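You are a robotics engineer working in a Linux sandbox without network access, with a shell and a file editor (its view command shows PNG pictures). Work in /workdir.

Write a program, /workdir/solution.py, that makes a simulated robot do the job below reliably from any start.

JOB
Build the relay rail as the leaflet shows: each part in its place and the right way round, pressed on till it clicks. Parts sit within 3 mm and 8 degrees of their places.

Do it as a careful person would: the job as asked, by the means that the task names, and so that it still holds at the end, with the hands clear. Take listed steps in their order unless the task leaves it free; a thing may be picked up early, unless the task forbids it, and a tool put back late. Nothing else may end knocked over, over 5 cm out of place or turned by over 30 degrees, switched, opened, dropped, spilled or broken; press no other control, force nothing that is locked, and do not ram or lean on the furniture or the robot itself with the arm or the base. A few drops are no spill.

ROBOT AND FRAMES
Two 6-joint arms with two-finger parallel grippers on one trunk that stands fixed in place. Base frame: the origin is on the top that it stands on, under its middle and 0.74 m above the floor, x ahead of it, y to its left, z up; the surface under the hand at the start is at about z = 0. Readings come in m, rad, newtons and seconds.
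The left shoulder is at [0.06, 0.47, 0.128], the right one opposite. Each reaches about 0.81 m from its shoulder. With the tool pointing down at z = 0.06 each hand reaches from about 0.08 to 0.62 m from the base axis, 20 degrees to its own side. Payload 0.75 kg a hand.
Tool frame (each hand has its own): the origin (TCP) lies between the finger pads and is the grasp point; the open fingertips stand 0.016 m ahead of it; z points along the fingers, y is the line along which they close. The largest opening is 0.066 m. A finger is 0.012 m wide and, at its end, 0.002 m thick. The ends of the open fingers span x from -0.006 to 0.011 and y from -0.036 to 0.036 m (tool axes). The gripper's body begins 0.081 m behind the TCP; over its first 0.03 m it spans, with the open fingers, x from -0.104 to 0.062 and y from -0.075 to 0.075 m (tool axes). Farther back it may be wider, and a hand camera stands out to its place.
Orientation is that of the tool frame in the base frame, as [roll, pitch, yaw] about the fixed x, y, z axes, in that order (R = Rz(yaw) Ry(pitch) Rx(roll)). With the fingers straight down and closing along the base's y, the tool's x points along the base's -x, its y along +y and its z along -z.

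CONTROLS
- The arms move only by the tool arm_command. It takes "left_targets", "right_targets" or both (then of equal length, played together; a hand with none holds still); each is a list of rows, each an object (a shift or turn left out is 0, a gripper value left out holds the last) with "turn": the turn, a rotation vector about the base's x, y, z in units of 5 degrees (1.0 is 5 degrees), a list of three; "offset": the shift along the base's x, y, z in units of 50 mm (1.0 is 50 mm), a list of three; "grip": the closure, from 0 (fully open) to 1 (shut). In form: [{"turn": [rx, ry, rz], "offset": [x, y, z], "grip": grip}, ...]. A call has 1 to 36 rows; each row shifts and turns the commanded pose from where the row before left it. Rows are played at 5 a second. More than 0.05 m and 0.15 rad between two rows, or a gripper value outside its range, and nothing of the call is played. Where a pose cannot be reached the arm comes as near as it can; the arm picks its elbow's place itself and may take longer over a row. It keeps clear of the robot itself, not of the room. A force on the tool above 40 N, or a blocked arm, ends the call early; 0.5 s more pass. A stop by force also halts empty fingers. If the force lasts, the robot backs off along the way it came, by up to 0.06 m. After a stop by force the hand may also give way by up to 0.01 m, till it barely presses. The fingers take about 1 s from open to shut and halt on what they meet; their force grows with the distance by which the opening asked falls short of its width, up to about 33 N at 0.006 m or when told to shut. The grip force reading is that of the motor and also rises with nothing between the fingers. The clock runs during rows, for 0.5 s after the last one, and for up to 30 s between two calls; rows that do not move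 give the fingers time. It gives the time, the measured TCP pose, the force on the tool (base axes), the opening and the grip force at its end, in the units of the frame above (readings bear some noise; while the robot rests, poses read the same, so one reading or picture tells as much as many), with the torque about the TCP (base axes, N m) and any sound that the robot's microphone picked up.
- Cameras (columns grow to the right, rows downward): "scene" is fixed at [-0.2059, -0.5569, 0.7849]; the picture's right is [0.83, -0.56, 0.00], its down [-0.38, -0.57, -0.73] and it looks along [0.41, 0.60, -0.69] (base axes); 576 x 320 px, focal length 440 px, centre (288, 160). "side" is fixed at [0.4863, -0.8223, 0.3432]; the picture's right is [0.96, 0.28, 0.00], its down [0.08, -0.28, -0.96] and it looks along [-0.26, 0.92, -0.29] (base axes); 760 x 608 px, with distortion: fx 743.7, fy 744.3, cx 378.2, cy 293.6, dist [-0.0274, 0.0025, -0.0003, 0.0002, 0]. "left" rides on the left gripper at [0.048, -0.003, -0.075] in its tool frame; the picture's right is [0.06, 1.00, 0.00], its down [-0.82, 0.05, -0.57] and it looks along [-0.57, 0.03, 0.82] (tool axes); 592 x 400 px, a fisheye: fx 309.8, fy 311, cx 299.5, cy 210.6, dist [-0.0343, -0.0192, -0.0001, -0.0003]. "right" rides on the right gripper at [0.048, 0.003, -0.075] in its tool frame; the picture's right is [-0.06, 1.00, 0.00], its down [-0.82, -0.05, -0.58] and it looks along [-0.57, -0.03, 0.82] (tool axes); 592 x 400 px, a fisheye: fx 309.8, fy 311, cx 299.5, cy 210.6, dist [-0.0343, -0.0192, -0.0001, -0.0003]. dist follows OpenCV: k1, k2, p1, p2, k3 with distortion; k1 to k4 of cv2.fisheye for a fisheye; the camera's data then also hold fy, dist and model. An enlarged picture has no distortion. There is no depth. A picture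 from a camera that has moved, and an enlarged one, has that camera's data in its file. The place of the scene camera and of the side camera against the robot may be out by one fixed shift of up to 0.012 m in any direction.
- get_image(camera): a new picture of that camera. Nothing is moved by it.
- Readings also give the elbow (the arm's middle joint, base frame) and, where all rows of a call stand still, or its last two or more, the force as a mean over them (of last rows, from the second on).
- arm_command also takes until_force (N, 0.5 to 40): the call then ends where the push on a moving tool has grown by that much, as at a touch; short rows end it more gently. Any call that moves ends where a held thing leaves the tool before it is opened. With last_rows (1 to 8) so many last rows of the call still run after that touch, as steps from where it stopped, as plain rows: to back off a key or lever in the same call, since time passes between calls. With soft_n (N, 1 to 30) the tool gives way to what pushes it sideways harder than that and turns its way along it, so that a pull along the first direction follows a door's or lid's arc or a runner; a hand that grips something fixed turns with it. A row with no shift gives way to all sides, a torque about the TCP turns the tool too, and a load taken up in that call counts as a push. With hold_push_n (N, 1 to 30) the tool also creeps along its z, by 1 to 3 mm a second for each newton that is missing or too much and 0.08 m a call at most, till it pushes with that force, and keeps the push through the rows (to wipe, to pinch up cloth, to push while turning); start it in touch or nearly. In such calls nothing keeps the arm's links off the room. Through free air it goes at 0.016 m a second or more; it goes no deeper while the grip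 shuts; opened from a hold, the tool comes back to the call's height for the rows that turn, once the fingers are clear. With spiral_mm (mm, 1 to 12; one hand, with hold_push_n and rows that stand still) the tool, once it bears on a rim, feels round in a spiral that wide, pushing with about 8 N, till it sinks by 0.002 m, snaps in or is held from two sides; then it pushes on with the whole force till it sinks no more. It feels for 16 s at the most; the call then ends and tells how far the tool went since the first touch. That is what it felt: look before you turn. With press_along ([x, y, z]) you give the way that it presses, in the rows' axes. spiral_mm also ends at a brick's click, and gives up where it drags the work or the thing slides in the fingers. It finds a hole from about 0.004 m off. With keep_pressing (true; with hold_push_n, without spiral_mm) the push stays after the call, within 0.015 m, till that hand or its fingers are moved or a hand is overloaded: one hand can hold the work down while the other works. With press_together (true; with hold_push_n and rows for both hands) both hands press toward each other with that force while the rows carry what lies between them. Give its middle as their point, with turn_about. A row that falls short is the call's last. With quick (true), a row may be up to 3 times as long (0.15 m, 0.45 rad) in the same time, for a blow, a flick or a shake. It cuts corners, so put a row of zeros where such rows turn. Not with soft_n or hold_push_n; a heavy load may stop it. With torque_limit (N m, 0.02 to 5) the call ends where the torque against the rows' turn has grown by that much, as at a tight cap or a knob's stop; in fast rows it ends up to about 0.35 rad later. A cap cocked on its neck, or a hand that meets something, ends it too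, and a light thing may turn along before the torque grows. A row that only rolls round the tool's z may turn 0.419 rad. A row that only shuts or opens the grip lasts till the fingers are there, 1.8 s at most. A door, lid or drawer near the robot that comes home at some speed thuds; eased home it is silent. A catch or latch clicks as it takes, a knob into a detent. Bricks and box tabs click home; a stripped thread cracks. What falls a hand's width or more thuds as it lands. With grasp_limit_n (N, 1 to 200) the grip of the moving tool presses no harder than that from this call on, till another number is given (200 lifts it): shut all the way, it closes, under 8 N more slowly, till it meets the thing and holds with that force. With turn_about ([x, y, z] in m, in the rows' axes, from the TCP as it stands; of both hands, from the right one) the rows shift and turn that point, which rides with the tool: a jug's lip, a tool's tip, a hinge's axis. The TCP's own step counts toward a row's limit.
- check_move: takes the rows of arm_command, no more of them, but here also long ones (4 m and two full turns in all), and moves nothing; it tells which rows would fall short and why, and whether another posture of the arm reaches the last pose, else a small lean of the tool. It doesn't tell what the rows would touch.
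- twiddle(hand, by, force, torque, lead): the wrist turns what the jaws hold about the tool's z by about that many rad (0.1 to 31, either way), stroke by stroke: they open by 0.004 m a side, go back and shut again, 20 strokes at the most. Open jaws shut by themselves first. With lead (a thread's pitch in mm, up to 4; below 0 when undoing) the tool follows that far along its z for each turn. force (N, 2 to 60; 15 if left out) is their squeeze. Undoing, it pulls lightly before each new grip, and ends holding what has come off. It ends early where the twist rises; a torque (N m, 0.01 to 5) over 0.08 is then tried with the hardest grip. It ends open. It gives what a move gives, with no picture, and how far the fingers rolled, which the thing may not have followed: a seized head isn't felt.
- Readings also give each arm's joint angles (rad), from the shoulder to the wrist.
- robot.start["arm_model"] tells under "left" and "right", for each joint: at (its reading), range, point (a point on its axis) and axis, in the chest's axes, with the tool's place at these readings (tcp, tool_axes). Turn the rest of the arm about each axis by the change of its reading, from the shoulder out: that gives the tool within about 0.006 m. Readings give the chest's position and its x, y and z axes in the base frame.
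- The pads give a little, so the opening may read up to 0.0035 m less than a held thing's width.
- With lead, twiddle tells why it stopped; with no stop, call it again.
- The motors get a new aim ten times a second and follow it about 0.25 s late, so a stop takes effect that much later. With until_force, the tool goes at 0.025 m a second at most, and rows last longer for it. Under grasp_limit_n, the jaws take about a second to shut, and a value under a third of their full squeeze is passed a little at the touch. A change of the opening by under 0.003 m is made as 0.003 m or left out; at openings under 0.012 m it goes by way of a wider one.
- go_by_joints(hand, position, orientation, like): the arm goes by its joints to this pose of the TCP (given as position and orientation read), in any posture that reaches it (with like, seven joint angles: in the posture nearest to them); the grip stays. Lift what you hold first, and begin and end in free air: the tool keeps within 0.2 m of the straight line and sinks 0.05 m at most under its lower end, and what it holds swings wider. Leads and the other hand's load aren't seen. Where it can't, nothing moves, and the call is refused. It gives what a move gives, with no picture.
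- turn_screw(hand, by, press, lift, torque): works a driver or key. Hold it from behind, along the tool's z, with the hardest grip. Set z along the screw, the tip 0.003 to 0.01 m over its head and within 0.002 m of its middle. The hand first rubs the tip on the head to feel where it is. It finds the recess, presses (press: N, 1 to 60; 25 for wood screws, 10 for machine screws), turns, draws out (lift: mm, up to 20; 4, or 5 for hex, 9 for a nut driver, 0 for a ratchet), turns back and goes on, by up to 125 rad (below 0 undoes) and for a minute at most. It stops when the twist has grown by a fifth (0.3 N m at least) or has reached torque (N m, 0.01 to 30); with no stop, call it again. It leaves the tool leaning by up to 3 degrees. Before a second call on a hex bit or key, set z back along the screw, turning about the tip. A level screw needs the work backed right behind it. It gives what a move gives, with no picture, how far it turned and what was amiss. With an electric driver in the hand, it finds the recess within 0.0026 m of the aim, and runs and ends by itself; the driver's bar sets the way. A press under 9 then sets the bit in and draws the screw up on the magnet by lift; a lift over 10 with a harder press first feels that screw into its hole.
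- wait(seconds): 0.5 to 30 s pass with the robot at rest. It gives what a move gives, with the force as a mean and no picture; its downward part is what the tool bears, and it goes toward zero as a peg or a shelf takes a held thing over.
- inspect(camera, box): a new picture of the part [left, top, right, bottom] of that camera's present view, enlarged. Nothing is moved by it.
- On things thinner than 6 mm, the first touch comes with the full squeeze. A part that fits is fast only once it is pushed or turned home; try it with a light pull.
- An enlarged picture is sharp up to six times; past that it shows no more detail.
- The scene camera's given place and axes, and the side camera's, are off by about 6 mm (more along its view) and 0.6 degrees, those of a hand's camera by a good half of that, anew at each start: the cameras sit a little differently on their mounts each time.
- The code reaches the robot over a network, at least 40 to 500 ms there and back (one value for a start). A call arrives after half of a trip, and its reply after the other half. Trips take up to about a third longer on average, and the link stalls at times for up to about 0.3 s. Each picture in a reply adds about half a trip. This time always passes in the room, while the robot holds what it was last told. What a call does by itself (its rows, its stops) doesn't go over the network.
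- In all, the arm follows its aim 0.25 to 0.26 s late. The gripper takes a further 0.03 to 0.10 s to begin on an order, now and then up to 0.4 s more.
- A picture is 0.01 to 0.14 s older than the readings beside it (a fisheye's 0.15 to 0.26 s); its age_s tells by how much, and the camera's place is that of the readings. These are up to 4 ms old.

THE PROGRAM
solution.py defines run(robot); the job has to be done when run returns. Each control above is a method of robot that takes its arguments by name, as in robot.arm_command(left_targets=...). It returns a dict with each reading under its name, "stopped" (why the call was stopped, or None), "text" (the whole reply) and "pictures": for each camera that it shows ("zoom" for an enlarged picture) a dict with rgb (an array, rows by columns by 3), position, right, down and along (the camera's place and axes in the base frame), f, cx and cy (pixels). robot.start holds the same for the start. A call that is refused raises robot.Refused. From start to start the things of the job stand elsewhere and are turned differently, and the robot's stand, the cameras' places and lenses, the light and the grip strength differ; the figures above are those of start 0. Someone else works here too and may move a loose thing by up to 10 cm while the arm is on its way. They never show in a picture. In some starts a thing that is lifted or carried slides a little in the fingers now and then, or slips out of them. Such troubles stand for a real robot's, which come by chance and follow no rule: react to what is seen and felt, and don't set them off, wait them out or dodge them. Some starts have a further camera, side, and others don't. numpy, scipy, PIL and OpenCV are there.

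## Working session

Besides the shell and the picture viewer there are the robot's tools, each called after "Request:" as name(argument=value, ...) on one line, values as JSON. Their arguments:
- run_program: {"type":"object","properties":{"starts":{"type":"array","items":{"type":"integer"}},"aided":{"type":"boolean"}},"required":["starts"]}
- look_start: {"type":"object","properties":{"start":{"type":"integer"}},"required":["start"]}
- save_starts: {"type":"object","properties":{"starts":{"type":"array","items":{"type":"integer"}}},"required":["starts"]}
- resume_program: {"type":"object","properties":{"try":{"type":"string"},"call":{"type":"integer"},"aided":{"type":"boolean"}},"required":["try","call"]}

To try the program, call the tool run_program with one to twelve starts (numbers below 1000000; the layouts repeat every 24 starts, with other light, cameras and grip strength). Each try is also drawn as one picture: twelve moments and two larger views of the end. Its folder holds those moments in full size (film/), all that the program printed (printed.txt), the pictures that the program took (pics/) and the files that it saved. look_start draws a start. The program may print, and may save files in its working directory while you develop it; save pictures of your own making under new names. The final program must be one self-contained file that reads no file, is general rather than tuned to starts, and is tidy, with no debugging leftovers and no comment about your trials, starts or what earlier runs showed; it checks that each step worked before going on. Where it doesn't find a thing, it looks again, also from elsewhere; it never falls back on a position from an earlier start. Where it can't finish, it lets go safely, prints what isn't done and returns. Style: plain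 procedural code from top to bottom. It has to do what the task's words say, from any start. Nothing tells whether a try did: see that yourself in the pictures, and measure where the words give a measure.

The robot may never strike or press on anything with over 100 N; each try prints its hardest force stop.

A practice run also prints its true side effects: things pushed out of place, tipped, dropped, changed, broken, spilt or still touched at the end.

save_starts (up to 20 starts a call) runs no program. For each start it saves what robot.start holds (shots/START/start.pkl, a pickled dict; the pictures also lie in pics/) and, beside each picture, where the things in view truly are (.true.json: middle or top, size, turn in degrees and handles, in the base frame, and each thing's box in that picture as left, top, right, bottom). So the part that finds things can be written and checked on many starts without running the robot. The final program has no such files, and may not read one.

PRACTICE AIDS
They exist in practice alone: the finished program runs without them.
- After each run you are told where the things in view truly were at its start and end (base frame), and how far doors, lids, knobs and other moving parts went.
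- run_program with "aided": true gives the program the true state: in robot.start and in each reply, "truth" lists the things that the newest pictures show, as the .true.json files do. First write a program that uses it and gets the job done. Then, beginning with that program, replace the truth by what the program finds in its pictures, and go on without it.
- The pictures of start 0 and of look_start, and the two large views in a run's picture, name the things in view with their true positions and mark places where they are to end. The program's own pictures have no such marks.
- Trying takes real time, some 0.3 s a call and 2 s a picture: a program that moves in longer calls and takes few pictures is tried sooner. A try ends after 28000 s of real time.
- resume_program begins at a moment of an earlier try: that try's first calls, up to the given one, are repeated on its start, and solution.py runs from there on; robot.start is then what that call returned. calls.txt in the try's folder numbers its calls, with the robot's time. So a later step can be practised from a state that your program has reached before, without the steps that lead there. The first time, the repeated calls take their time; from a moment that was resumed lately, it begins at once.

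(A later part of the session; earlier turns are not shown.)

```bash
cd /workdir && cat src/i_plan.py src/k_main.py
```

```text
# ---------------------------------------------------------------- planning

HOVER, REGRASP = 35, 12.0


def grasps_of(shape):
    """Ways to take a shape: the tool's poses in its frame, the widths, and how ill each suits carrying and pressing."""
    if "grasps" not in shape:
        top, tip, rows = shape["hulls"][0], shape["corners"][shape["corners"][:, 2] == 0], []
        blocks = [top, top] + [box(*(np.ptp(tip, axis=0)[:2] + 4), (0, top[:, 2].max()))] * (len(tip) == 4)
        for number, (axis, side, angle) in enumerate(itertools.product(range(len(blocks)), (-1, 1), range(0, 360, 10))):
            middle, half, closing = blocks[axis].mean(0), np.ptp(blocks[axis], axis=0) / 2, np.eye(3)[axis]
            approach, tool = carry(turn(*closing * angle * DEG), np.roll(closing, 1)), np.eye(4)
            tool[:3, :3] = np.column_stack([cross(side * closing, approach), side * closing, approach])
            offsets = np.unique(np.array(list(itertools.product((-1, -0.45, 0, 0.45, 1), repeat=3))) * (half - 2) * (1 - closing), axis=0)
            pads = offsets[:, None] + carry(tool, PAD - PINCH)
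            loose = 1 - np.clip(((half - np.abs(pads) + 9 * closing).min(2) + 1) / 3.5, 0, 1).mean(1)
            keep = (loose < 0.7) & (offsets @ approach < 0.4 * half @ np.abs(approach))
            for pinch, lack in zip(middle + offsets[keep], loose[keep]):
                carrying = 16 * lack ** 2 + 0.03 * np.linalg.norm(pinch - shape["middle"]) + 6 * (axis == 2)
                pressing = 10 * lack ** 2 + (pinch[0] ** 2 + pinch[1] ** 2) / 6 + 0.04 * pinch[2] + 20 * (1 + approach[2])
                rows.append((shift(*pinch) @ tool @ shift(*-PINCH), 2 * half[axis], carrying, pressing, number))
        grasps = dict(zip(("tools", "widths", "carrying", "pressing", "turns"), map(np.array, zip(*rows))))
        aloft = shift(0, 0, 500)
        free = hand_gaps([body(shape, aloft)], aloft @ grasps["tools"], grasps["widths"] + 5, 3) > 2.2
        shape["grasps"] = {key: values[free] for key, values in grasps.items()}
    return shape["grasps"]


def crowding(obstacles, tools, widths, slack):
    """What it costs to have the hand, open and shut, so near to things; a touch from above does the least harm."""
    raised = shift(0, 0, 1.5) @ tools
    gap = np.minimum(hand_gaps(obstacles, raised, np.minimum(widths + slack, 66), 4), hand_gaps(obstacles, raised, widths - 1, 4))
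    return 1.2 * (4 - gap) ** 2 + 3 * (1 + tools[..., 2, 2]) + 25 * (gap < 0.3) + NEVER * (gap < -1.5)


def grasp_costs(cell, obstacles, pose, grasps, slack):
    """For each arm and grasp, what it costs to have the fingers round a part at this pose with some slack."""
    tools = pose @ grasps["tools"]
    costs, some = np.full((2, len(tools)), NEVER), np.flatnonzero(tools[:, 2, 2] < -0.4)
    for row, arm in zip(costs, cell["arms"] if len(some) else []):
        low, high = joints_for(arm, tools[some]), joints_for(arm, shift(0, 0, HOVER) @ tools[some])
        gap = np.minimum(arm_gaps(cell["fixtures"], arm, low), arm_gaps(cell["fixtures"], arm, high))
        row[some] = np.maximum(strain(low), strain(high)) + 2 * (12 - gap) + NEVER * (gap < 5)
    some = np.flatnonzero(costs.min(0) < NEVER)
    if len(some):
        costs[:, some] += crowding(obstacles, tools[some], grasps["widths"][some], slack)
    return costs.ravel()


def free_spots(obstacles, radius):
    """The roomiest place in each patch of the table, with a cost for lack of room and for distance from the plate."""
    corner, free, spots = np.array([-560, -290]), np.pad(np.ones((240, 498), np.uint8), ((9, 1), (1, 1))), []
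    for item in obstacles:
        cv2.fillConvexPoly(free, cv2.convexHull(((item["corners"][:, :2] - corner) / 2).astype(np.int32)), 0)
    room = 2 * cv2.distanceTransform(free, cv2.DIST_L2, 5)
    for row, column in itertools.product(range(0, 250, 50), range(0, 500, 50)):
        _, most, _, place = cv2.minMaxLoc(room[row:row + 50, column:column + 50])
        spot = corner + 2 * (np.array(place) + [column, row])
        if most > radius + 8 and all(np.linalg.norm(spot - other[:2]) > 35 for other in spots):
            spots.append(np.r_[spot, max(radius + 30 - most, 0) / 8 + np.linalg.norm(spot) / 300])
    return np.array(spots).reshape(-1, 3)


def rests_for(cell, part, obstacles, grasps):
    """Poses in which the part can be put down, with the rough cost of each grasp there."""
    shape, poses, costs = part["shape"], [], []
    faces = [turn(np.pi / 2, 0, 0), turn(-np.pi / 2, 0, 0), turn(np.pi, 0, 0)] if part["hosts"] else [np.eye(4)]
    for face in faces + [turn(0, np.pi / 2, 0), turn(0, -np.pi / 2, 0)]:
        size = np.abs(carry(face, shape["size"]))
        rest = shift(0, 0, size[2] / 2) @ face @ shift(*-shape["middle"])
        spots = free_spots(obstacles, np.linalg.norm(size[:2]) / 2)
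        here = np.array([shift(x, y, 0) @ turn(0, 0, yaw * DEG) @ rest for x, y, _ in spots for yaw in range(0, 360, 30)]).reshape(-1, 4, 4)
        bare = crowding([], rest @ grasps["tools"], grasps["widths"], 14) + 0.3 * size[2] / size[:2].min()
        some = np.flatnonzero(bare < NEVER)
        _, firsts, groups = np.unique(grasps["turns"][some], return_index=True, return_inverse=True)
        cost = np.full((len(here), 2, len(bare)), NEVER, np.float32)
        for number, arm in enumerate(cell["arms"]):
            strains = strain(joints_for(arm, here[:, None] @ grasps["tools"][some[firsts]]))
            cost[:, number, some] = strains[:, groups] + bare[some] + np.repeat(spots[:, 2:], 12, 0)
        poses.append(here)
        costs.append(cost.reshape(len(here), 2 * len(bare)))
    return np.vstack(poses), np.vstack(costs)


def seat_of(part):
    """Where a part belongs, given how its hosts sit."""
    steps = [difference(host["pose"], host["place"]) for host in part["hosts"] if host["done"]]
    if not steps:
        return part["place"]
    middle = np.mean([host["place"] for host in part["hosts"]], 0)
    return nudged(middle, np.mean(steps, 0)) @ inverse(middle) @ part["place"]


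def turns_of(shape):
    """The turns in which a shape may be mounted."""
    return [np.eye(4)] if shape["sign"] else look_alikes(shape)


def plan(cell, part, aside=False):
    """The first move of the cheapest chain that seats a part, or None; its rest is None where it goes to the seat.

    With aside, the chain has to begin with a move to the table. The more often a part has been tried, the more chance
    has a say in the choice.
    """
    grasps, obstacles = grasps_of(part["shape"]), cell["fixtures"] + bodies(cell, part)
    count, carrying = len(grasps["widths"]), np.tile(grasps["carrying"], 2).astype(np.float32)
    takes = np.array([grasp_costs(cell, obstacles, part["pose"], grasps, slack) + extra for slack, extra in ((14, 0), (7, 2.5))])
    takes += 3 * max(0, part["tries"] - 2) * cell["dice"].random((2, 60))[:, grasps["turns"] // 4].ravel()
    built = cell["fixtures"] + [body(other["shape"], other["place"]) for other in cell["parts"][:part["number"]]]
    seats = [seat_of(part) @ extra for extra in turns_of(part["shape"])]
    ends = np.array([grasp_costs(cell, built if aside else obstacles, seat, grasps, 5) for seat in seats])
    last = (ends.min(0) + carrying + np.tile(grasps["pressing"], 2)).astype(np.float32)
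    direct = takes.min(0) + last + NEVER * aside - 2 * min(part["tries"], 6) * (takes.min(0) + last < NEVER)
    choice, chain, total = direct.argmin(), [], direct.min()
    if total > REGRASP + 6:
        rests, costs = rests_for(cell, part, obstacles, grasps)
        checked = np.zeros(len(rests), bool)
        for _ in range(60 if len(rests) else 0):
            onward, values = [last], []
            for _ in range(3):
                values.append((costs + onward[-1]).min(1) + np.float32(REGRASP) - checked)
                onward.append((costs + values[-1][:, None]).min(0) + carrying)
            totals = np.vstack([direct, takes.min(0) + onward[1:]])
            level, choice = np.unravel_index(totals.argmin(), totals.shape)
            chain, grasp, total = [], choice, totals.min()
            for k in reversed(range(level)):
                chain.append((costs[:, grasp] + values[k]).argmin())
                grasp = (costs[chain[-1]] + onward[k]).argmin()
            if checked[chain].all() or total >= NEVER:
                break
            for rest in (rest for rest in chain if not checked[rest]):
                costs[rest] = np.maximum(costs[rest], grasp_costs(cell, obstacles, rests[rest], grasps, 14))
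                checked[rest] = True
    if total >= NEVER / 2 or (chain and costs[chain[0], choice] >= NEVER):
        return None
    return {"arm": cell["arms"][choice // count], "grasp": grasps["tools"][choice % count], "width": grasps["widths"][choice % count],
            "slack": (14, 7)[takes[:, choice].argmin()], "rest": rests[chain[0]] if chain else None, "cost": total}


def held_grasp(arm):
    return {"tools": inverse(arm["hold"])[None], "widths": np.array([arm["opening"] + 1]), "turns": np.zeros(1)}


def held_cost(cell, arm, pose, slack):
    """What it costs to bring the held part to a pose and let go of it there."""
    return grasp_costs(cell, cell["fixtures"] + bodies(cell), pose, held_grasp(arm), slack)[int(arm is cell["arms"][1])]


def rest_for_held(cell, arm):
    """The best place to put down the part as it is held."""
    rests, costs = rests_for(cell, arm["part"], cell["fixtures"] + bodies(cell), held_grasp(arm))
    costs = costs[:, int(arm is cell["arms"][1])] + 2 * cell["dice"].random(len(costs))
    total, best = min(((costs[k] + held_cost(cell, arm, rests[k], 14), k) for k in np.argsort(costs)[:60]), default=(NEVER, 0))
    return rests[best] if total < NEVER else None


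def in_the_way(cell, part):
    """The loose parts that lie on a part's place, or could hardly be taken once it is mounted."""
    others, seated = [], body(part["shape"], part["place"])
    for other in lying(cell, part):
        points = carry(other["pose"], other["shape"]["edge"])
        gap = np.maximum(seated["low"] - points, points - seated["high"] - [8, 0, 0])[:, :2].max(1).min()
        if gap < 50 and not other["done"]:
            obstacles, grasps = cell["fixtures"] + bodies(cell, other), grasps_of(other["shape"])
            now, later = ((grasp_costs(cell, obstacles + more, other["pose"], grasps, 7) + np.tile(grasps["carrying"], 2)).min()
                          for more in ([], [seated]))
            if (now < NEVER and later > now + 5) or (gap < 7 and points[:, 2].max() > seated["low"][2]):
                others.append(other)
    return sorted(others, key=lambda other: other["tries"])


# ---------------------------------------------------------------- the job

RAIL_PARTS = ["end stop", "earth terminal", "neutral terminal", "line terminal", "line terminal", "fuse terminal", "power supply",
              "black socket", "blue socket", "grey socket", "end stop"]
PLUG_INS = [("bridge", (3, 4), 0, 12), ("fuse carrier", (5,), 0, 10), ("red lamp", (7,), -19.7, 8), ("green lamp", (8,), -19.7, 8),
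            ("yellow lamp", (9,), -19.7, 8), ("clear relay", (7,), 7, 8), ("orange relay", (8,), 7, 8), ("white relay", (9,), 7, 8)]


def parts_list():
    """The parts in the leaflet's order, each with its place, the parts that it plugs into, and how deep it goes."""
    parts = [{"name": name, "place": shift(x, 0, RAIL_TOP - 5), "hosts": [], "depth": 5} for name, (x, _) in zip(RAIL_PARTS, FIELDS)]
    for name, numbers, y, depth in PLUG_INS:
        hosts = [parts[number] for number in numbers]
        place = np.mean([host["place"] for host in hosts], 0) @ shift(0, y, SHAPES[hosts[0]["name"]]["size"][2] - depth)
        parts.append({"name": name, "place": place, "hosts": hosts, "depth": depth})
    for number, part in enumerate(parts):
        part.update(number=number, shape=SHAPES[part["name"]], pose=None, last_seen=None, sure=False, sought=False, done=False, tries=0)
    return parts


def handle(cell, part, aside=False):
    """Makes one move with a loose part, to its place or to the table. Returns False where there is no way to take it."""
    part["tries"] += 1
    for arm in cell["arms"]:
        arm["in_step"] = False
    move = plan(cell, part, aside)
    if not measure(cell, move["arm"] if move else nearer_arm(cell, middle_of(part)), part):
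        return True
    move = plan(cell, part, aside)
    log("PLAN", part["name"], "aside" * aside, part["tries"], move and (move["arm"]["name"], round(float(move["cost"])), move["rest"] is None, carry(move["grasp"], PINCH), move["grasp"][:3, 2]))  # DEV
    if move and take(cell, part, move):
        if move["rest"] is None:
            mount(cell, move["arm"], part)
        if move["arm"]["part"]:
            park(cell, partner(cell, move["arm"]))
            put_down(cell, move["arm"], move["rest"])
    return move is not None


def take_stock(cell, wanted):
    """Searches for the wanted part and any that has newly gone missing, and looks closely at those that are in doubt."""
    wanted["sought"] = False
    for _ in range(3):
        search(cell, [part for part in cell["parts"] if part["pose"] is None and not part["sought"]])
        for part in lying(cell):
            if not (part["sure"] or part["done"] or part["pose"] is None):
                log("DOUBT", part["name"])  # DEV
                measure(cell, nearer_arm(cell, middle_of(part)), part)


def advance(cell, part):
    """Does the next thing that brings a part nearer to being mounted: finds it, makes room, or moves it."""
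    take_stock(cell, part)
    if part["pose"] is None:
        return
    for other in in_the_way(cell, part):
        if other["pose"] is not None and other["tries"] < 6 and handle(cell, other, aside=True):
            return
    if part["pose"] is not None and not handle(cell, part):
        spots = np.array([middle_of(part), part["place"][:3, 3]])
        others = [other for other in lying(cell, part) if not other["done"]]
        if others:
            handle(cell, min(others, key=lambda other: np.linalg.norm(spots - middle_of(other), axis=1).min() + 15 * other["tries"]), aside=True)


def build(cell):
    for arm in cell["arms"]:
        if not (park(cell, partner(cell, arm)) and calibrate(cell, arm)):
            print("The plate could not be made out with the", arm["name"], "hand's camera.")
            return
    cell["fixtures"] = fixtures_round(cell["arms"])
    search(cell, cell["parts"])
    checkpoint(cell)  # DEV
    work(cell)


def work(cell):
    rounds = np.zeros(len(cell["parts"]), int)
    while (part := next((part for part in cell["parts"] if not part["done"]), None)) and rounds[part["number"]] < 24:
        rounds[part["number"]] += 1 + 3 * (part["pose"] is None)
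        advance(cell, part)
        make_fast(cell)
        checkpoint(cell)  # DEV


def run(robot):
    cell = make_cell(robot)
    try:
        build(cell)
    except robot.Refused as refusal:
        print("The robot refused a call:", refusal)
    for arm in cell["arms"]:
        if arm["part"]:
            put_down(cell, arm)
    for arm in sorted(cell["arms"], key=lambda arm: -tool_of(arm)[2, 3]):
        park(cell, arm)
    missing = [part["name"] for part in cell["parts"] if not part["done"]]
    print("Not mounted: " + ", ".join(missing) if missing else "All parts are mounted.")
```

```bash
cd /workdir && cat src/j_handle.py; cat dev/rec.py dev/build.py
```

```text
# ---------------------------------------------------------------- handling

def measure(cell, arm, part):
    """Looks closely at a loose part and round it. Returns whether it lies about where it was thought to."""
    shape, point, before = part["shape"], middle_of(part), part["pose"]
    options = (180, [radius_of(part) + 14, 120], 2 + (part["tries"] > 2), before[:3, 2] if shape["sign"] else None)
    views = look_round(cell, arm, point, *options) or look_round(cell, partner(cell, arm), point, *options)
    part["sure"] = True
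    if not views:
        return True
    close, screens = [close_up(view) for view in views[::2]], screens_near(cell, point, part)
    score, pose = laid(cell, shape, before, close, 5, screens)
    if part["hosts"] or score < 0.55:
        fresh = highest(best_pose(cell, shape, point, close[::way], True, screens) for way in (1, -1))
        score, pose = fresh if fresh[0] > score + 0.02 else (score, pose)
    log("measure", part["name"], score, dd(pose, before, shape), "gap", footing(cell, shape, pose), pose[2, :3])  # DEV
    [save_view(view, [(shape, pose)], "measure%d" % k) for k, view in enumerate(close)]  # DEV
    part["pose"] = right_way(shape, pose, close, screens)
    if score < GOOD_ENOUGH * standing(cell, 1, before, part["name"]) ** 0.3:
        cell["mistakes"].append((part["name"], point))
        lose(part, point)
    take_in(cell, views[1::2], part)
    return part["pose"] is not None and np.linalg.norm(middle_of(part) - point) < 14


def watch(cell, arm, probes):
    """Brings the other arm's camera to where it sees these points past this hand. Returns the arms that see them."""
    other, tool = partner(cell, arm), tool_of(arm)
    items = cell["fixtures"] + bodies(cell) + room_for(cell, other)[2:3]
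    items += [block(carry(tool, corners)) for corners in HOUSINGS + finger_hulls(arm["opening"])]
    screens = stack_planes([planes for item in items for planes in item["solids"][:2]])
    for distance in (240, 340):
        joints, ways = viewpoints(cell, other, probes.mean(0), distance, (0.55, 0.8, 1.05))
        masked = np.array([hidden(screens, probes, probes.mean(0) - distance * way).mean() for way in ways])
        costs = 8 * masked + 3 * (ways @ tool[:3, :3] @ SIGHT) ** 2 + 0.1 * strain(joints) + 0.5 * cell["dice"].random(len(ways))
        if any(travel(cell, other, joints[best], opening=66, rest=2) for best in np.argsort(costs)[:4] if masked[best] < 0.7):
            return [arm, other]
    return [arm]


def assembly_near(cell, point, but):
    """The edges of the plate and the mounted parts round a point, as one shape."""
    items = [(PLATE, np.eye(4))] + [(part["shape"], part["pose"]) for part in mounted(cell) if part is not but]
    whole = {key: np.concatenate([shape[key] @ pose[:3, :3].T for shape, pose in items]) for key in ("tangent", "wings", "normals")}
    whole.update({key: np.concatenate([shape[key] for shape, _ in items]) for key in ("bevel", "sides")})
    whole["edge"] = np.vstack([carry(pose, shape["edge"]) for shape, pose in items])
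    near = np.linalg.norm((whole["edge"] - point)[:, :2], axis=1) < 70
    solids = stack_planes([planes for shape, pose in items for planes in placed(shape["opaque"], pose)])
    return {key: values[near] for key, values in whole.items()} | {"middle": point, "opaque": solids}


def rail_views(cell, arms, part, pose):
    """Views of a part at or over its place, each set right by the plate and the mounted parts in it."""
    point, views = (carry(pose, part["shape"]["middle"]) + part["place"][:3, 3]) / 2, []
    assembly, screens = assembly_near(cell, point, part), screens_near(cell, point, part, [body(part["shape"], pose)])
    for arm in arms:
        view = close_up(snap(cell, arm, point, 62))
        error, score, _ = fit_pose(assembly, np.eye(4), [dict(view, slack=0.01)], 3, (np.eye(4), belief(UP, 2, 2, 0.4, 0.4)), screens)
        log("register", score, dd(error, np.eye(4), assembly))  # DEV
        views.append(dict(view, pose=inverse(error) @ view["pose"], slack=0.3) if score > 0.25 else view)
    return views


def refit(cell, part, pose, views, weight, doubt=4):
    """Fits a part that is believed to be at a pose."""
    screens = screens_near(cell, carry(pose, part["shape"]["middle"]), part)
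    score, found = judge(part["shape"], pose, views, doubt, screens, (pose, weight))
    log("refit", part["name"], score, dd(found, pose, part["shape"]))  # DEV
    return score, found


def take(cell, part, move):
    """Grips a part and lifts it. Returns whether it is in the hand."""
    arm, grasp, opening = move["arm"], move["grasp"], move["width"] + move["slack"]
    hover = joints_for(arm, shift(0, 0, HOVER) @ part["pose"] @ grasp)
    if not (park(cell, partner(cell, arm)) and travel(cell, arm, hover, opening=opening, rest=2)):
        return False
    views = [close_up(snap(cell, arm, middle_of(part), radius_of(part) + 12))]
    suited, shown = colour_score(part["shape"], part["pose"], views, screens_near(cell, middle_of(part), part))
    score, pose = refit(cell, part, part["pose"], views, belief(UP, 1, 1.5, 3, 1.5))
    log("colour", suited, shown)  # DEV
    save_view(views[0], [(part["shape"], pose)], "take")  # DEV
    if shown > 0.3 and score < GOOD_ENOUGH * shown ** 0.5 * (1 if suited < 0.5 else 0.85 ** part["tries"]):
        return False
    part["pose"] = pose if score > 0.25 else part["pose"]
    steer(cell, arm, part["pose"] @ grasp, (15 * UP, 5 * UP), 1.2)
    step, closing = difference(inverse(part["pose"]) @ tool_of(arm), grasp), grasp[:3, 1]
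    if np.linalg.norm(step[:3]) < 4.5:
        grip(cell, arm, 0)
        log("take", step[:3], "width", move["width"], arm["opening"])  # DEV
        if abs(arm["opening"] + 0.9 - move["width"]) < 2.4:
            step = np.r_[step[:3] - closing * (step[:3] @ closing), closing * (step[3:] @ closing)]
            arm.update(part=part, hold=inverse(nudged(grasp, step)))
        else:
            grip(cell, arm, max(opening, arm["opening"] + 5))
    rise(cell, arm, HOVER)
    return arm["part"] is part


def check_hold(cell, arm, views):
    """Finds how the part sits in the fingers, where it may have slid or swung. Returns whether the views tell."""
    tool, part, shape = tool_of(arm), arm["part"], arm["part"]["shape"]
    screens = screens_near(cell, tool[:3, 3], part)
    fits = [refit(cell, part, tool @ arm["hold"], views, belief(tool[:3, 1], 1.5, 2, 4, 1.5))]
    for angle, drop in ((0, 0), (0, 7), (-12, 0), (12, 0), (-26, 0), (26, 0)):
        swung = shift(0, 0, -drop) @ tool @ shift(*PINCH) @ turn(0, angle * DEG, 0) @ shift(*-PINCH) @ arm["hold"]
        prior = (swung, belief(tool[:3, 1], 1.5, 10, 20, 2))
        score, pose = judge(shape, fit_pose(shape, swung, views, 9, prior, screens)[0], views, 3, screens, prior)
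        fits.append((score - 0.04, pose))
    score, pose = highest(fits)
    log("hold", score, dd(pose, tool @ arm["hold"], shape))  # DEV
    [save_view(view, [(shape, pose)] + [(h["shape"], h["pose"], (0, 255, 255)) for h in part["hosts"] if h["done"]], "hold%d" % k) for k, view in enumerate(views)]  # DEV
    if score > 0.2:
        arm["hold"] = inverse(tool) @ right_way(shape, pose, views, screens)
    return score > 0.2


def let_go(cell, arm, slack):
    part, arm["part"] = arm["part"], None
    if part:
        part["pose"] = tool_of(arm) @ arm["hold"]
        grip(cell, arm, arm["opening"] + 1 + slack)
    rise(cell, arm, HOVER)


def put_down(cell, arm, rest=None):
    """Puts the held part on the table, at the rest if that still suits the way in which it is held."""
    part = arm["part"]
    for _ in range(4):
        if arm["part"] and (rest is None or held_cost(cell, arm, rest, 12) >= NEVER):
            rest = rest_for_held(cell, arm)
        if not arm["part"] or rest is None:
            break
        if travel(cell, arm, joints_for(arm, shift(0, 0, HOVER) @ rest @ inverse(arm["hold"])), rest=2):
            point = carry(tool_of(arm) @ arm["hold"], part["shape"]["middle"])
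            check_hold(cell, arm, [close_up(snap(cell, arm, point, radius_of(part) + 12))])
            if held_cost(cell, arm, rest, 12) < NEVER:
                steer(cell, arm, shift(0, 0, -1) @ rest @ inverse(arm["hold"]), (14 * UP, 4 * UP), 3, 1)
                if not arm["part"] or height_over(arm, rest @ inverse(arm["hold"])) < 5:
                    return let_go(cell, arm, 12)
                rise(cell, arm, 25)
        rest = None
    if arm["part"]:
        drop = carry(tool_of(arm) @ arm["hold"], part["shape"]["corners"])[:, 2].min()
        steer(cell, arm, shift(0, 0, -drop) @ tool_of(arm), np.arange(drop - 5, 0, -5)[:, None] * UP, 3, 1)
    return let_go(cell, arm, 12)


def height_over(arm, tool):
    return carry(tool_of(arm) - tool, PINCH)[2]


def press(cell, arm, tool, rim, forces):
    """Bears down toward a pose, harder and harder till there is a click, then eases off without lifting.

    It gives up early where the hand stays higher than the rim. Returns whether it got below that.
    """
    clicks, part = cell["clicks"], arm["part"]
    for force in forces:
        height, arm["goal"] = height_over(arm, tool), arm["joints"]
        if cell["clicks"] > clicks or height < -5 or (height > rim and force > 10) or arm["part"] is not part:
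            break
        aim = nudged(tool_of(arm), 0.6 * difference(shift(0, 0, height - 1.5) @ tool, tool_of(arm)))
        played = drive(cell, arm, [joints_for(arm, aim)], force=force)
        log("press", force, dd(tool_of(arm) @ shift(*PINCH), tool @ shift(*PINCH)), LAST[0][arm["name"] + "_ft_force"])  # DEV
        if not played:
            break
    sunk, arm["goal"] = height_over(arm, tool) < rim or cell["clicks"] > clicks, arm["joints"]
    if arm["in_step"]:
        drive(cell, arm, [arm["joints"]], force=4)
    return sunk


def insert(cell, arm, tool, aside):
    """Lowers the held part onto the rail or into its hosts and presses it; on the rail it comes down aside of its neighbour."""
    depth = arm["part"]["depth"]
    if not steer(cell, arm, shift(aside, 0, depth + 2.5) @ tool, (9 * UP, 3.5 * UP), [0.6, 0.6, 2.5], 5):
        return False
    for height in [depth - 3, 2] if depth > 7 else [1.5]:
        arm["goal"] = arm["joints"]
        if not glide(cell, arm, shift(aside, 0, height) @ tool, 3):
            return False
        log("down", dd(tool_of(arm) @ shift(*PINCH), tool @ shift(*PINCH)))  # DEV
    if aside:
        steer(cell, arm, shift(0.3, 0, 1.8) @ tool, (), [0.8, 2, 3], 2)
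    return arm["in_step"] and press(cell, arm, tool, depth - 1.5, range(3, 32, 3))


def examine(cell, eyes, part, lift):
    """Looks whether a part sits in its place the right way round, no higher than lift, and marks it so."""
    shape, seat = part["shape"], seat_of(part)
    views = rail_views(cell, eyes, part, seat)
    score, pose = highest(refit(cell, part, shift(0, 0, z) @ seat, views, belief(UP, 4, 4, 8, 8)) for z in (0, 4))
    pose = right_way(shape, pose, views, screens_near(cell, seat[:3, 3], part))
    [save_view(view, [(shape, pose)], "done%d" % k) for k, view in enumerate(views)]  # DEV
    miss = carry(pose - part["place"], shape["middle"])
    part["done"] = bool(score > 0.15 and np.linalg.norm(miss[:2]) < 2.6 and miss[2] < lift and apart(pose, seat)[1] < 7 * DEG)
    part["pose"] = shift(miss[0], miss[1] / 2, 0) @ part["place"] if part["done"] else pose
    log("EXAMINE", part["name"], part["done"], score, miss, "clicks", cell["clicks"], len(mounted(cell)))  # DEV
    return part["done"]


def mount(cell, arm, part):
    """Brings the held part to its place, looks at both with two cameras, and presses it in; it stays in the hand if that fails."""
    last_on_rail = not part["hosts"] and not cell["parts"][part["number"] + 1]["done"]
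    aside, misses = 3.5 * last_on_rail, 0
    for _ in range(6):
        cost, extra = min(((held_cost(cell, arm, seat_of(part) @ extra, 5), extra) for extra in turns_of(part["shape"])),
                          key=lambda choice: choice[0])
        hover, hold = shift(4 * aside, 0, part["depth"] + 20) @ seat_of(part) @ extra, arm["hold"]
        log("mount cost", cost)  # DEV
        if cost >= NEVER or misses > 2 or not arm["part"] or not travel(cell, arm, joints_for(arm, hover @ inverse(hold)), rest=2):
            return
        probes = [carry(hover, part["shape"]["hulls"][0]), carry(part["place"], box(20, 30, 2) + (part["depth"] + 4) * UP)]
        eyes = watch(cell, arm, np.vstack(probes))
        views = rail_views(cell, eyes, part, tool_of(arm) @ hold)
        if not (arm["part"] and check_hold(cell, arm, views)):
            misses += 1
        elif arm["in_step"] and all(np.less(apart(inverse(arm["hold"]), inverse(hold)), (6, 8 * DEG))):
            for host in part["hosts"]:
                host["pose"] = refit(cell, host, host["pose"], views, belief(UP, 0.1, 0.4, 0.5, 0.1))[1]
            chance = unit(cell["dice"].normal(size=2)) * 0.7 * misses
            if insert(cell, arm, shift(*chance, 0) @ seat_of(part) @ extra @ inverse(arm["hold"]), aside) or not arm["part"]:
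                let_go(cell, arm, 6)
                cell["suspect"] = carry(part["place"], part["shape"]["middle"])
                examine(cell, eyes, part, part["depth"] - 1.5)
                return
            misses += 1
            rise(cell, arm, 20)
        park(cell, partner(cell, arm))


def push_home(cell, part):
    """Presses on top of a part that sits in its place, with the fingertips, and looks whether it is down."""
    top = part["place"] @ shift(0, -5 * ("socket" in part["name"]), part["shape"]["size"][2])
    opening, choices = 33 * (part["name"] == "fuse terminal"), []
    for arm, yaw, lean in itertools.product(cell["arms"], range(0, 360, 180 if opening else 90), (0, -20, 20)):
        tool = top @ turn(0, 0, yaw * DEG) @ turn(0, (180 + lean) * DEG, 0) @ shift(-PINCH[0], 0, -FINGER[0, 0])
        cost = strain(joints_for(arm, tool)) + crowding(cell["fixtures"] + bodies(cell, part), tool, opening + 1, 0) + abs(lean) / 4
        choices.append((cost + 2 * cell["dice"].random(), arm, tool))
    cost, arm, tool = min(choices, key=lambda choice: choice[0])
    hover = joints_for(arm, shift(0, 0, HOVER) @ tool)
    log("PUSH", part["name"], arm["name"], cost)  # DEV
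    if cost < NEVER and park(cell, partner(cell, arm)) and travel(cell, arm, hover, opening=60, rest=4):
        eyes = watch(cell, arm, carry(top, box(*part["shape"]["size"][:2], 2) + 2 * UP))
        if examine(cell, eyes, part, part["depth"] - 1.5):
            grip(cell, arm, opening)
            steer(cell, arm, shift(0, 0, 4) @ tool, (14 * UP, 6 * UP), [0.8, 0.8, 4], 3)
            press(cell, arm, tool, 12, range(4, 32, 3))
            rise(cell, arm, HOVER)
            travel(cell, arm, hover, opening=60, rest=5)
            examine(cell, eyes, part, 2.0)


def make_fast(cell):
    """Presses on the mounted parts round the last doubtful spot, till each of them has been heard to click."""
    def distance(part):
        return np.linalg.norm(middle_of(part) - cell["suspect"])

    for part in sorted((part for part in mounted(cell) if distance(part) < 60), key=distance)[:6]:
        if cell["clicks"] < len(mounted(cell)):
            push_home(cell, part)
    cell["clicks"] = len(mounted(cell))
# dev wrapper: records every reply (rec.pkl, a stream of pickles) and logs to log.txt
import pickle as _pk, time as _tm, os as _os, traceback as _tb
np.set_printoptions(precision=2,suppress=True,linewidth=200)
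_LOG=open('log.txt','w') if 'runs' in _os.getcwd() else None
_N=[0,0.0];LAST=[None]
def log(*a):
    print('[%d %.0f]'%tuple(_N),*[round(float(x),2) if isinstance(x,(float,np.floating)) else x for x in a],file=_LOG,flush=True)
class Rec:
    def __init__(s,r):
        s.r=r;s.start=r.start;s.Refused=r.Refused;s.f=open('rec.pkl','wb');_pk.dump(r.start,s.f)
    def __getattr__(s,n):
        def call(**k):
            out=getattr(s.r,n)(**k);_N[0]+=1;_N[1]=out.get('time_s',_N[1]);LAST[0]=out if n!='check_move' else LAST[0]
            keep=dict(out);keep['pictures']={c:dict(p,rgb=cv2.imencode('.png',p['rgb'],[cv2.IMWRITE_PNG_COMPRESSION,1])[1]) for c,p in out.get('pictures',{}).items()}
            _pk.dump((n,k,keep),s.f);s.f.flush()
            if n not in('inspect','get_image','check_move'):
                extra=[l for l in out['text'].split('\n') if not l.startswith(('left_','right_','time_s','chest','left joints allow','right joints allow','stops so far','stopped in'))]
                if extra or out['stopped']: log('REPLY',out['stopped'],extra)
            return out
        return call
_run=run
def run(robot):
    t=_tm.time();c=_tm.process_time()
    try: _run(Rec(robot))
    except Exception: log(_tb.format_exc());print(_tb.format_exc()[-90:])
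    print('real %.0f cpu %.0f MB %d'%(_tm.time()-t,_tm.process_time()-c,__import__('resource').getrusage(0).ru_maxrss/1024))
def checkpoint(cell,tag=''):
    c={k:v for k,v in cell.items() if k not in('robot','reply','found')};sh=[p.pop('shape') for p in cell['parts']]
    _pk.dump(c,open('cp%d.pkl'%_N[0],'wb'))
    for p,s in zip(cell['parts'],sh): p['shape']=s
    log('CHECKPOINT',tag)
def restore(robot,path):
    cell=_pk.load(open('/workdir/runs/'+path,'rb'));cell['robot']=robot;_N[0]=int(path.split('cp')[-1][:-4])
    for p in cell['parts']: p['shape']=SHAPES[p['name']]
    return cell
def save_view(view,items,name):
    im=(255*(view['rgb']/255)**.7).astype(np.uint8)
    for it in items:
        for p in outline(it[0],it[1],view)['pixels']: cv2.circle(im,tuple(np.round(p*16).astype(int).tolist()),18,it[2] if len(it)>2 else (255,0,255),-1,cv2.LINE_AA,4)
    cv2.imwrite('v%04d_%s.jpg'%(_N[0],name.replace(' ','_')),im[...,::-1])
def side_zoom(cell,point,radius=45,name='side'):
    l,r=[a['shoulder'][:3,3] for a in cell['arms']];d=l-r;B=shift(*((l+r)/2*[1,1,0]))@turn(0,0,np.arctan2(d[1],d[0])-np.pi/2)@shift(-60,0,0)
    st=_pk.load(open('/workdir/shots/%d/start.pkl'%(int(_os.getcwd().split('start')[-1].split('_')[0])%24),'rb'))['pictures'];cam='side' if 'side' in st else 'scene';p=st[cam]
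    L=carry(inverse(B@picture_pose(p)),point);u=L[:2]/L[2]*p['f']+[p['cx'],p['cy']];h=radius/L[2]*p['f']
    im=cell['robot'].inspect(camera=cam,box=[int(x) for x in np.r_[u-h,u+h]])['pictures']['zoom']['rgb']
    cv2.imwrite('v%04d_%s.jpg'%(_N[0],name),(255*(im[...,::-1]/255)**.7).astype(np.uint8))
def dd(a,b,S=None):
    m=np.eye(4) if S is None else shift(*S['middle'])
    return (difference(a@m,b@m)*[1,1,1,57.3,57.3,57.3]).round(1)
"""build.py [extra.py] : concatenates src/*.py (+ an experiment file) into solution.py"""
import glob,sys
s=''.join(open(f).read() for f in sorted(glob.glob('/workdir/src/*.py')))
for f in sys.argv[1:]: s+='\n\n'+open(f).read()
open('/workdir/solution.py','w').write(s)
compile(s,'solution.py','exec')
print(len(s.splitlines()),'lines')
```

```bash
cd /workdir && (timeout 560 python dev/mock.py 020_start24/cp110.pkl 2>&1 | tail -8)
```

```text
Not mounted: fuse carrier, red lamp, green lamp, yellow lamp, clear relay, orange relay, white relay
020_start24/cp110.pkl calls 1269 100s clicked 13 tries [1, 2, 2, 2, 2, 2, 2, 1, 1, 1, 1, 1, 4, 0, 1, 1, 0, 0, 0]
```

```bash
cd /workdir && cat src/h_find.py
```

```text
# ---------------------------------------------------------------- finding the parts

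CHIP, SPINS = 20, 36


def templates_of(shape):
    """The shape's looks from all round, CHIP pixels in radius: for each way of looking, its edges and its colours."""
    if "templates" not in shape:
        rng, radius, count = np.random.default_rng(0), np.linalg.norm(shape["size"]) / 2, 230
        rotations, edges, patches = [], [], []
        for k in range(count):
            camera = turn(0, 0, 2.399963 * k) @ turn(0, np.arccos(1 - (2 * k + 1) / count), 0) @ shift(0, 0, -250)
            view = {"pose": shift(*shape["middle"]) @ camera, "focal": 250 * CHIP / radius, "centre": np.array([40, 40]),
                    "blocked": np.zeros((80, 80))}
            lines, (pixels, tints, areas) = outline(shape, np.eye(4), view), patches_of(shape, np.eye(4), view)
            weights = np.cumsum(lines["weight"] * np.where(lines["before"] == lines["behind"], 0.4, 1))
            chosen = np.searchsorted(weights, (np.arange(52) + 0.5) / 52 * weights[-1])
            edges.append(np.hstack([lines["pixels"] - 40, lines["direction"]])[chosen])
            areas = areas * np.where(tints > COLOUR["blur"], 1, 0.001)
            chosen = np.searchsorted(np.cumsum(areas), (np.arange(30) + rng.random(30)) / 30.01 * areas.sum())
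            patches.append(np.column_stack([pixels - 40, tints])[chosen])
            rotations.append(camera[:3, :3].T)
        spun, edges, patches = spins(2, np.arange(SPINS) * 2 * np.pi / SPINS)[:, None], np.array(edges), np.array(patches)
        flat = np.swapaxes(spun[..., :2, :2], -1, -2)
        ways = edges[..., 2:] @ flat
        layers = np.concatenate([np.round(np.arctan2(ways[..., 1], ways[..., 0]) / np.pi * 8) % 8,
                                 np.broadcast_to(8 + patches[..., 2], (SPINS, count, 30))], -1)
        spots = np.round(np.concatenate([edges[..., :2], patches[..., :2]], 1) @ flat) + CHIP + 1
        shape["templates"] = ((spun @ np.array(rotations)).reshape(-1, 3, 3).astype(np.float32),
                              np.stack([layers, spots[..., 1], spots[..., 0]]).reshape(3, SPINS * count, -1).astype(np.uint8))
    return shape["templates"]


def chip_layers(view, point, radius, reach, colours):
    """The view as if aimed at the point, at the templates' scale: eight layers of edges and one for each colour."""
    ahead = unit(point - view["pose"][:3, 3])
    right = unit(cross(view["pose"][:3, 1], ahead))
    axes = np.column_stack([right, cross(ahead, right), ahead])
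    steps = np.arange(-2 * (CHIP + 1 + reach), 2 * (CHIP + 1 + reach) + 1) / 2 * radius / CHIP
    pixels = pixels_of(view, point + steps[:, None, None] * axes[:, 1] + steps[:, None] * axes[:, 0])
    level = int(np.clip(np.log2(np.linalg.norm(pixels[60, 60] - pixels[60, 61])) + 0.5, 0, 4))
    tones, seen = tones_of(sample(view, pixels, level)), in_sight(view, pixels)
    across, down = (cv2.Sobel(tones, -1, *order) for order in ((1, 0), (0, 1)))
    xx, yy, xy = dot(across, across), dot(down, down), dot(across, down)
    strength = (xx + yy) / (xx + yy + 0.35 ** 2) * np.sqrt((xx + yy) / (cv2.dilate(xx + yy, np.ones((3, 3))) + 1e-6))
    angle = np.arctan2(2 * xy, xx - yy)
    layers = [cv2.dilate(strength * np.maximum(np.cos(angle - k * np.pi / 4), 0) ** 2, np.ones((4, 4))) for k in range(8)]
    layers += [likeness(colour, tones) for colour in colours]
    stack = np.zeros((8 + len(COLOURS), len(steps) // 2 + 1, len(steps) // 2 + 1), np.uint8)
    stack[[*range(8), *(8 + colour for colour in colours)]] = [cv2.pyrDown(np.where(seen, layer * 255, 90).astype(np.uint8)) for layer in layers]
    return stack, axes


def guesses(shape, view, point, leaning, reach):
    """The few poses near the point whose templates suit the view best; they lie on a face unless leaning is allowed."""
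    radius = np.linalg.norm(shape["size"]) / 2
    layers, axes = chip_layers(view, point, radius, reach, set(shape["tint"]))
    rotations, features = templates_of(shape)
    rotations = axes @ rotations
    flat = np.abs(rotations[:, 2]).max(1) > np.cos(11 * DEG)
    keep = np.flatnonzero(flat | leaning)
    windows = np.lib.stride_tricks.sliding_window_view(layers, (2 * reach + 1,) * 2, (1, 2))
    scores = np.vstack([windows[tuple(features[:, some])].sum(1, np.uint16) for some in np.array_split(keep, len(keep) // 200 + 1)])
    best, poses = scores.max((1, 2)).astype(float), []
    for number in range(8 if leaning else 4):
        k = (best * (flat[keep] | (number > 3))).argmax()
        row, column = np.unravel_index(scores[k].argmax(), scores.shape[1:])
        pose = shift(*(point + axes[:, :2] @ [column - reach, row - reach] * radius / CHIP))
        pose[:3, :3] = cv2.Rodrigues(rotation_vector(rotations[keep[k]]))[0]
        poses.append(pose @ shift(*-shape["middle"]))
        for twin in (rotations[keep[k]], rotations[keep[k]] * [-1, -1, 1]):
            best[(rotations[keep] * twin).sum((1, 2)) > 1 + 2 * np.cos(25 * DEG)] = 0
    return poses


SEEDS = {"beige": (110, ["end stop"]), "green": (250, ["earth terminal"]), "blue": (250, ["neutral terminal", "blue socket"]),
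         "grey": (350, ["line terminal", "grey socket"]), "white": (200, ["power supply", "white relay"]),
         "black": (50, ["fuse terminal", "black socket", "clear relay", "white relay"]), "red": (50, ["bridge", "red lamp"]),
         "yellow": (60, ["fuse carrier", "yellow lamp"]), "jade": (50, ["green lamp"]), "orange": (150, ["orange relay"]),
         "copper": (90, ["clear relay"])}
SURVEY = [(x, y) for x, column in ((360, (200, 40, -120)), (230, (-170, 10, 200)), (80, (140, 0, -160)), (-80, (-160, 0, 140)),
                                   (-250, (210, 20, -170)), (-400, (-110, 50, 210)), (-530, (170, 0))) for y in column]
GOOD_ENOUGH = 0.35


def cover(mask, view, hulls, grow=1.5):
    """Paints convex hulls, grown a little, into a mask of half the view's size."""
    for corners in hulls:
        points = np.vstack([corners + (corners[k] - corners) * share for k in (0, -1) for share in (0, 0.3, 0.6)])
        points = (points[:, None] + box(2, 2, 2) * grow).reshape(-1, 3)
        points = points[(points - view["pose"][:3, 3]) @ view["pose"][:3, 2] > 3]
        if len(points) > 2:
            cv2.fillConvexPoly(mask, cv2.convexHull(np.clip(pixels_of(view, points) / 2, -1e4, 1e4).astype(np.int32)), 1)
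    return mask


def hulls_of(parts):
    return [carry(part["pose"], corners) for part in parts for corners in part["shape"]["hulls"]]


def seeds_in(cell, view):
    """The blots of part colours that nothing known accounts for, as colour, place, area and view."""
    tones = tones_of(toned(view)["levels"][1])
    size, eye = tones.shape[:2], view["pose"][:3, 3]
    rays = rays_of(view, np.stack(np.meshgrid(np.arange(size[1]), np.arange(size[0])), -1) * 2)
    x, y, _ = np.moveaxis(eye - rays * eye[2] / np.minimum(rays[..., 2:], -0.01), 2, 0)
    usable = (x > -592) & (x < 420) & (np.abs(y - 50) < 370) & ((np.abs(x) > 215) | (y < 202)) & (view["blocked"][::2, ::2] == 0)
    known = hulls_of(lying(cell)) + [item["corners"] for item in cell["fixtures"][2:] if np.ptp(item["corners"], axis=0).max() < 850]
    usable &= cover(np.zeros(size, np.uint8), view, known) == 0
    plate, holder, stripe = (cover(np.zeros(size, np.uint8), view, hulls) > 0
                             for hulls in (PLATE["hulls"], HOLDER["hulls"], [box(260, (-59, -52), (8, 8))]))
    usual = {"beige": plate | holder, "grey": plate, "white": plate | (tones[..., 2] < 0.15), "yellow": stripe, "copper": holder}
    supports = [body(part["shape"], part["pose"]) for part in mounted(cell)] + cell["fixtures"][:2]
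    seeds = []
    for colour, (least, _) in SEEDS.items():
        mask = (likeness(COLOUR[colour], tones) > 0.45) & usable & ~usual.get(colour, np.False_)
        mask = cv2.morphologyEx(mask.astype(np.uint8), cv2.MORPH_OPEN, np.ones((3, 3)))
        _, _, stats, middles = cv2.connectedComponentsWithStats(cv2.morphologyEx(mask, cv2.MORPH_CLOSE, np.ones((5, 5))))
        for count, middle in zip(stats[1:, 4], middles[1:]):
            ray = rays_of(view, middle * 2)
            area = count * (2 * eye[2] / ray[2] / view["focal"]) ** 2 / np.linalg.norm(ray)
            if area > least:
                points = eye + ray * (np.arange(120, 7, -4)[:, None] - eye[2]) / ray[2]
                seeds.append((colour, points[np.argmax(gaps(supports, points[:, None]) < 10)], area, view))
    return seeds


def screens_near(cell, point, but=None, more=()):
    """The solids that may hide something at the point."""
    items = cell["fixtures"] + list(more) + bodies(cell, but)
    items += [body(arm["part"]["shape"], tool_of(arm) @ arm["hold"]) for arm in cell["arms"] if arm["part"] and arm["part"] is not but]
    items += [block(carry(tool_of(arm), corners)) for arm in cell["arms"] for corners in HOUSINGS + finger_hulls(arm["opening"])
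              if np.linalg.norm(tool_of(arm)[:3, 3] - point) < 75]
    near = [item for item in items if (np.maximum(item["low"] - point, point - item["high"]) < 60).all()]
    return stack_planes([planes for item in near for planes in item["solids"][:2]]) if near else None


def views_of(views, point, radius, count=3):
    """The views that show most of what lies round the point, cut down to it."""
    ring = point + drum(radius * 0.7, -5, 5)
    shares = [in_sight(view, pixels_of(view, ring)).mean() - np.linalg.norm(point - view["pose"][:3, 3]) / 4000 for view in views]
    return [toned(views[k], point, radius + 25) for k in np.argsort(shares)[::-1][:count] if shares[k] > 0.4]


def colour_score(shape, pose, views, screens):
    """How well the colours in the views suit the shape, and how much of it they show, both from 0 to 1."""
    total, weight = 1.0, 2.0
    for view in views:
        pixels, tints, areas = patches_of(shape, pose, view, screens)
        if len(tints):
            areas = areas * (tints > COLOUR["blur"])
            total += likeness(tints, tones_of(sample(view, pixels[None], 1))[0], view["leeway"]) @ areas
            weight += areas.sum()
    return total / weight, min(1, 9 * weight / (shape["tint"] > COLOUR["blur"]).sum())


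def judge(shape, pose, views, doubt, screens, prior=None):
    """Fits a pose and scores it by its edges and its colours."""
    pose, score, _ = fit_pose(shape, pose, views, doubt, prior, screens)
    return score * np.prod(colour_score(shape, pose, views, screens)) ** 0.5 / shape["crispness"], pose


def footing(cell, shape, pose, steps=np.zeros((1, 3))):
    """The gap under a shape, shifted by each of the steps; an upright plug may be sunk in the holder or in a mounted part."""
    slotted = cell["fixtures"][1:2] + [body(part["shape"], part["pose"]) for part in mounted(cell)]
    points = carry(pose, shape["face"][::2]) + steps[:, None]
    sunk = (shape["face"][::2, 2] < shape["plug"] - 0.1) & (pose[2, 2] > 0.9)
    return np.minimum(gaps(slotted, points[:, ~sunk]), gaps(cell["fixtures"][:1], points))


def rested(cell, shape, pose, eye):
    """The pose moved along the line of sight till the shape about rests on what lies under it."""
    middle = carry(pose, shape["middle"])
    steps = (eye - middle) / (eye - middle)[2] * np.arange(-40, 50, 1.0)[:, None]
    return shift(*steps[np.argmax(footing(cell, shape, pose, steps) > -1)]) @ pose


def levelled(shape, pose):
    """The pose tipped about the shape's middle onto the nearest face."""
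    upward = pose[:3, np.abs(pose[2, :3]).argmax()]
    axis = cross(upward * np.sign(upward[2]), UP)
    middle = shift(*shape["middle"])
    return nudged(pose @ middle, np.r_[0, 0, 0, unit(axis) * np.arcsin(np.linalg.norm(axis))]) @ inverse(middle)


def grounded(cell, shape, screens, score, pose):
    """Marks a fit down where the shape would float, be sunk, or lean, above all with nothing to lean on."""
    if apart(levelled(shape, pose), pose)[1] > 2 * DEG:
        score *= 0.94 if screens is not None and outside_by(screens, carry(pose, shape["face"][::2])).min() < 3 else 0.75
    return score * np.interp(footing(cell, shape, pose)[0], [-9, -3, 3, 10], [0.3, 1, 1, 0.75]), pose


def laid(cell, shape, pose, views, doubt, screens):
    """The better of two fits, a free one and one that lies on a face."""
    free = judge(shape, pose, views, doubt, screens, (pose, belief(UP, 6, 50, 90, 40)))
    flat = rested(cell, shape, levelled(shape, free[1]), views[0]["pose"][:3, 3])
    fits = [free, judge(shape, flat, views, 4, screens, (flat, belief(UP, 1.5, 50, 90, 0.2)))]
    return highest(grounded(cell, shape, screens, *fit) for fit in fits)


def highest(fits):
    return max(fits, key=lambda fit: fit[0])


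def look_alikes(shape):
    """The turns under which a shape's outline stays the same."""
    return [turn(0, 0, angle * DEG) for angle in range(0, 360, 90 if shape["size"][0] == shape["size"][1] else 180)]


def right_way(shape, pose, views, screens):
    """The pose turned so that the shape's sign lies on the dark patch, where the views show that clearly."""
    if shape["sign"] is None:
        return pose
    x, y, z = shape["sign"]
    points = np.array(list(itertools.product(np.linspace(*span(x), 5), np.linspace(*y, 4), [z])))
    poses = np.array([pose @ extra for extra in look_alikes(shape)])
    spots, darkness = spread(poses, points), np.zeros(len(poses))
    for view in views:
        pixels, eye = pixels_of(view, spots), view["pose"][:3, 3]
        seen = in_sight(view, pixels) & (unit(eye - spots) @ pose[:3, 2] > 0.25)
        if screens is not None:
            seen &= ~hidden(screens, spots.reshape(-1, 3), eye).reshape(seen.shape)
        if seen.sum(1).min() > 5:
            darkness -= (tones_of(sample(view, pixels, 1))[..., 2] * seen).sum(1) / seen.sum(1)
    log("way", darkness - darkness[0])  # DEV
    return poses[darkness.argmax()] if darkness.max() - darkness[0] > 0.12 else pose


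def best_pose(cell, shape, point, views, leaning, screens, reach=8):
    """The best pose for a shape near a point, with its score."""
    first, doubt = views[0], np.linalg.norm(shape["size"]) / 14
    starts = [rested(cell, shape, pose, first["pose"][:3, 3]) for pose in guesses(shape, first, point, leaning, reach)]
    found = sorted((judge(shape, pose, [first], doubt, screens, (pose, belief(UP, 3, 50, 90, 20))) for pose in starts), key=lambda fit: -fit[0])
    turns = look_alikes(shape) if shape["sign"] else [np.eye(4)]
    found = [laid(cell, shape, pose @ extra, views, 5, screens) for score, pose in found[:4] for extra in turns
             if score > max(0.2, found[0][0] * 0.75)]
    return highest(found) if found else (0.0, None)


def standing(cell, score, pose, name):
    """A fit's score, less for each time that a close look has found no such part there."""
    middle = carry(pose, SHAPES[name]["middle"])
    return score * 0.75 ** sum(name == other and np.linalg.norm(middle - point) < 20 for other, point in cell["mistakes"])


def find_parts(cell, views):
    """Looks for the missing parts in the views. Returns the places of the blots that remain unexplained."""
    for leaning, needed in ((False, 0.52), (True, GOOD_ENOUGH), (None, None)):
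        missing = {part["name"] for part in cell["parts"] if part["pose"] is None}
        seeds, found = [], []
        for seed in sorted((seed for view in views for seed in seeds_in(cell, view)) if missing else [], key=lambda seed: -seed[2]):
            fresh = all(seed[0] != other[0] or np.linalg.norm(seed[1] - other[1]) > 6 + other[2] ** 0.5 / 4 for other in seeds)
            if fresh and missing & set(SEEDS[seed[0]][1]):
                seeds.append(seed)
        if needed is None or not seeds:
            return [seed[1] for seed in seeds]
        for colour, point, area, view in seeds:
            if any(score > 0.6 and gaps([body(SHAPES[name], pose)], point[None], enough=5) < 4 for score, pose, name in found):
                continue
            screens = screens_near(cell, point)
            for name in sorted(missing & set(SEEDS[colour][1])):
                shape, minor = SHAPES[name], colour in ("black", "copper") and "relay" in name
                radius = np.linalg.norm(shape["size"]) / 2
                near = views_of([view], point, radius) + views_of([other for other in views if other is not view], point, radius, 2)
                if near and (area < 2200 if minor else area > np.prod(np.sort(shape["size"])[:2]) / 3):
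                    score, pose = best_pose(cell, shape, point, near, leaning, screens, 14 if minor else 9)
                    if score and sum(in_sight(one, pixels_of(one, carry(pose, shape["face"]))).mean() for one in near) > 0.7:
                        found.append((score, pose, name))
        for score, pose, name in sorted(found, key=lambda fit: -standing(cell, *fit)):
            part = next((part for part in cell["parts"] if part["name"] == name and part["pose"] is None), None)
            if part and score > needed:
                core = (part["shape"]["hulls"][0] + part["shape"]["hulls"][0].mean(0)) / 2
                if gaps(cell["fixtures"] + bodies(cell), carry(pose, core)) > -1:
                    part.update(pose=pose, sure=score > 0.5)
                    part["score"] = score  # DEV
                    log("found", name, score, middle_of(part), pose[2, :3])  # DEV
        cell["found"] = cell.get("found", []) + found  # DEV


def take_in(cell, views, but=None):
    """Looks for the missing parts, and for those that seem to be gone from their spots; these keep them unless they turn up."""
    doubted = []
    for part in lying(cell, but):
        near = [] if part["done"] else views_of(views, middle_of(part), radius_of(part))
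        if near:
            suited, shown = colour_score(part["shape"], part["pose"], near, screens_near(cell, middle_of(part), part))
            if suited < 0.3 and shown > 0.6:
                log("gone", part["name"], suited, shown)  # DEV
                doubted.append((part, part["pose"]))
                part["pose"] = None
    blots = find_parts(cell, views)
    for part, pose in doubted:
        if part["pose"] is None:
            part.update(pose=pose, sure=False)
    return blots


def search(cell, wanted):
    """Looks for parts where they were last seen, then over the whole table and closely at what is in doubt there."""
    def found():
        return all(part["pose"] is not None for part in wanted)

    for part, (distance, radius) in itertools.product(wanted, ((290, 150), (200, 80))):
        part["sought"] = True
        if part["pose"] is None and part["last_seen"] is not None:
            take_in(cell, look_at(cell, part["last_seen"], distance, [radius], 3))
    for scatter in (0, 110):
        if not found():
            spots = np.array(SURVEY) + scatter * (cell["dice"].random(2) - 0.5)
            blots = take_in(cell, [view for spot in spots for view in look_at(cell, np.r_[spot, 10], 290, [145], 1)])
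            for blot in sorted(blots[:10], key=lambda blot: blot[0]):
                if not found() and gaps(bodies(cell), blot[None] + UP) > 5:
                    take_in(cell, look_at(cell, blot, 200, [75], 2))
    return found()
```

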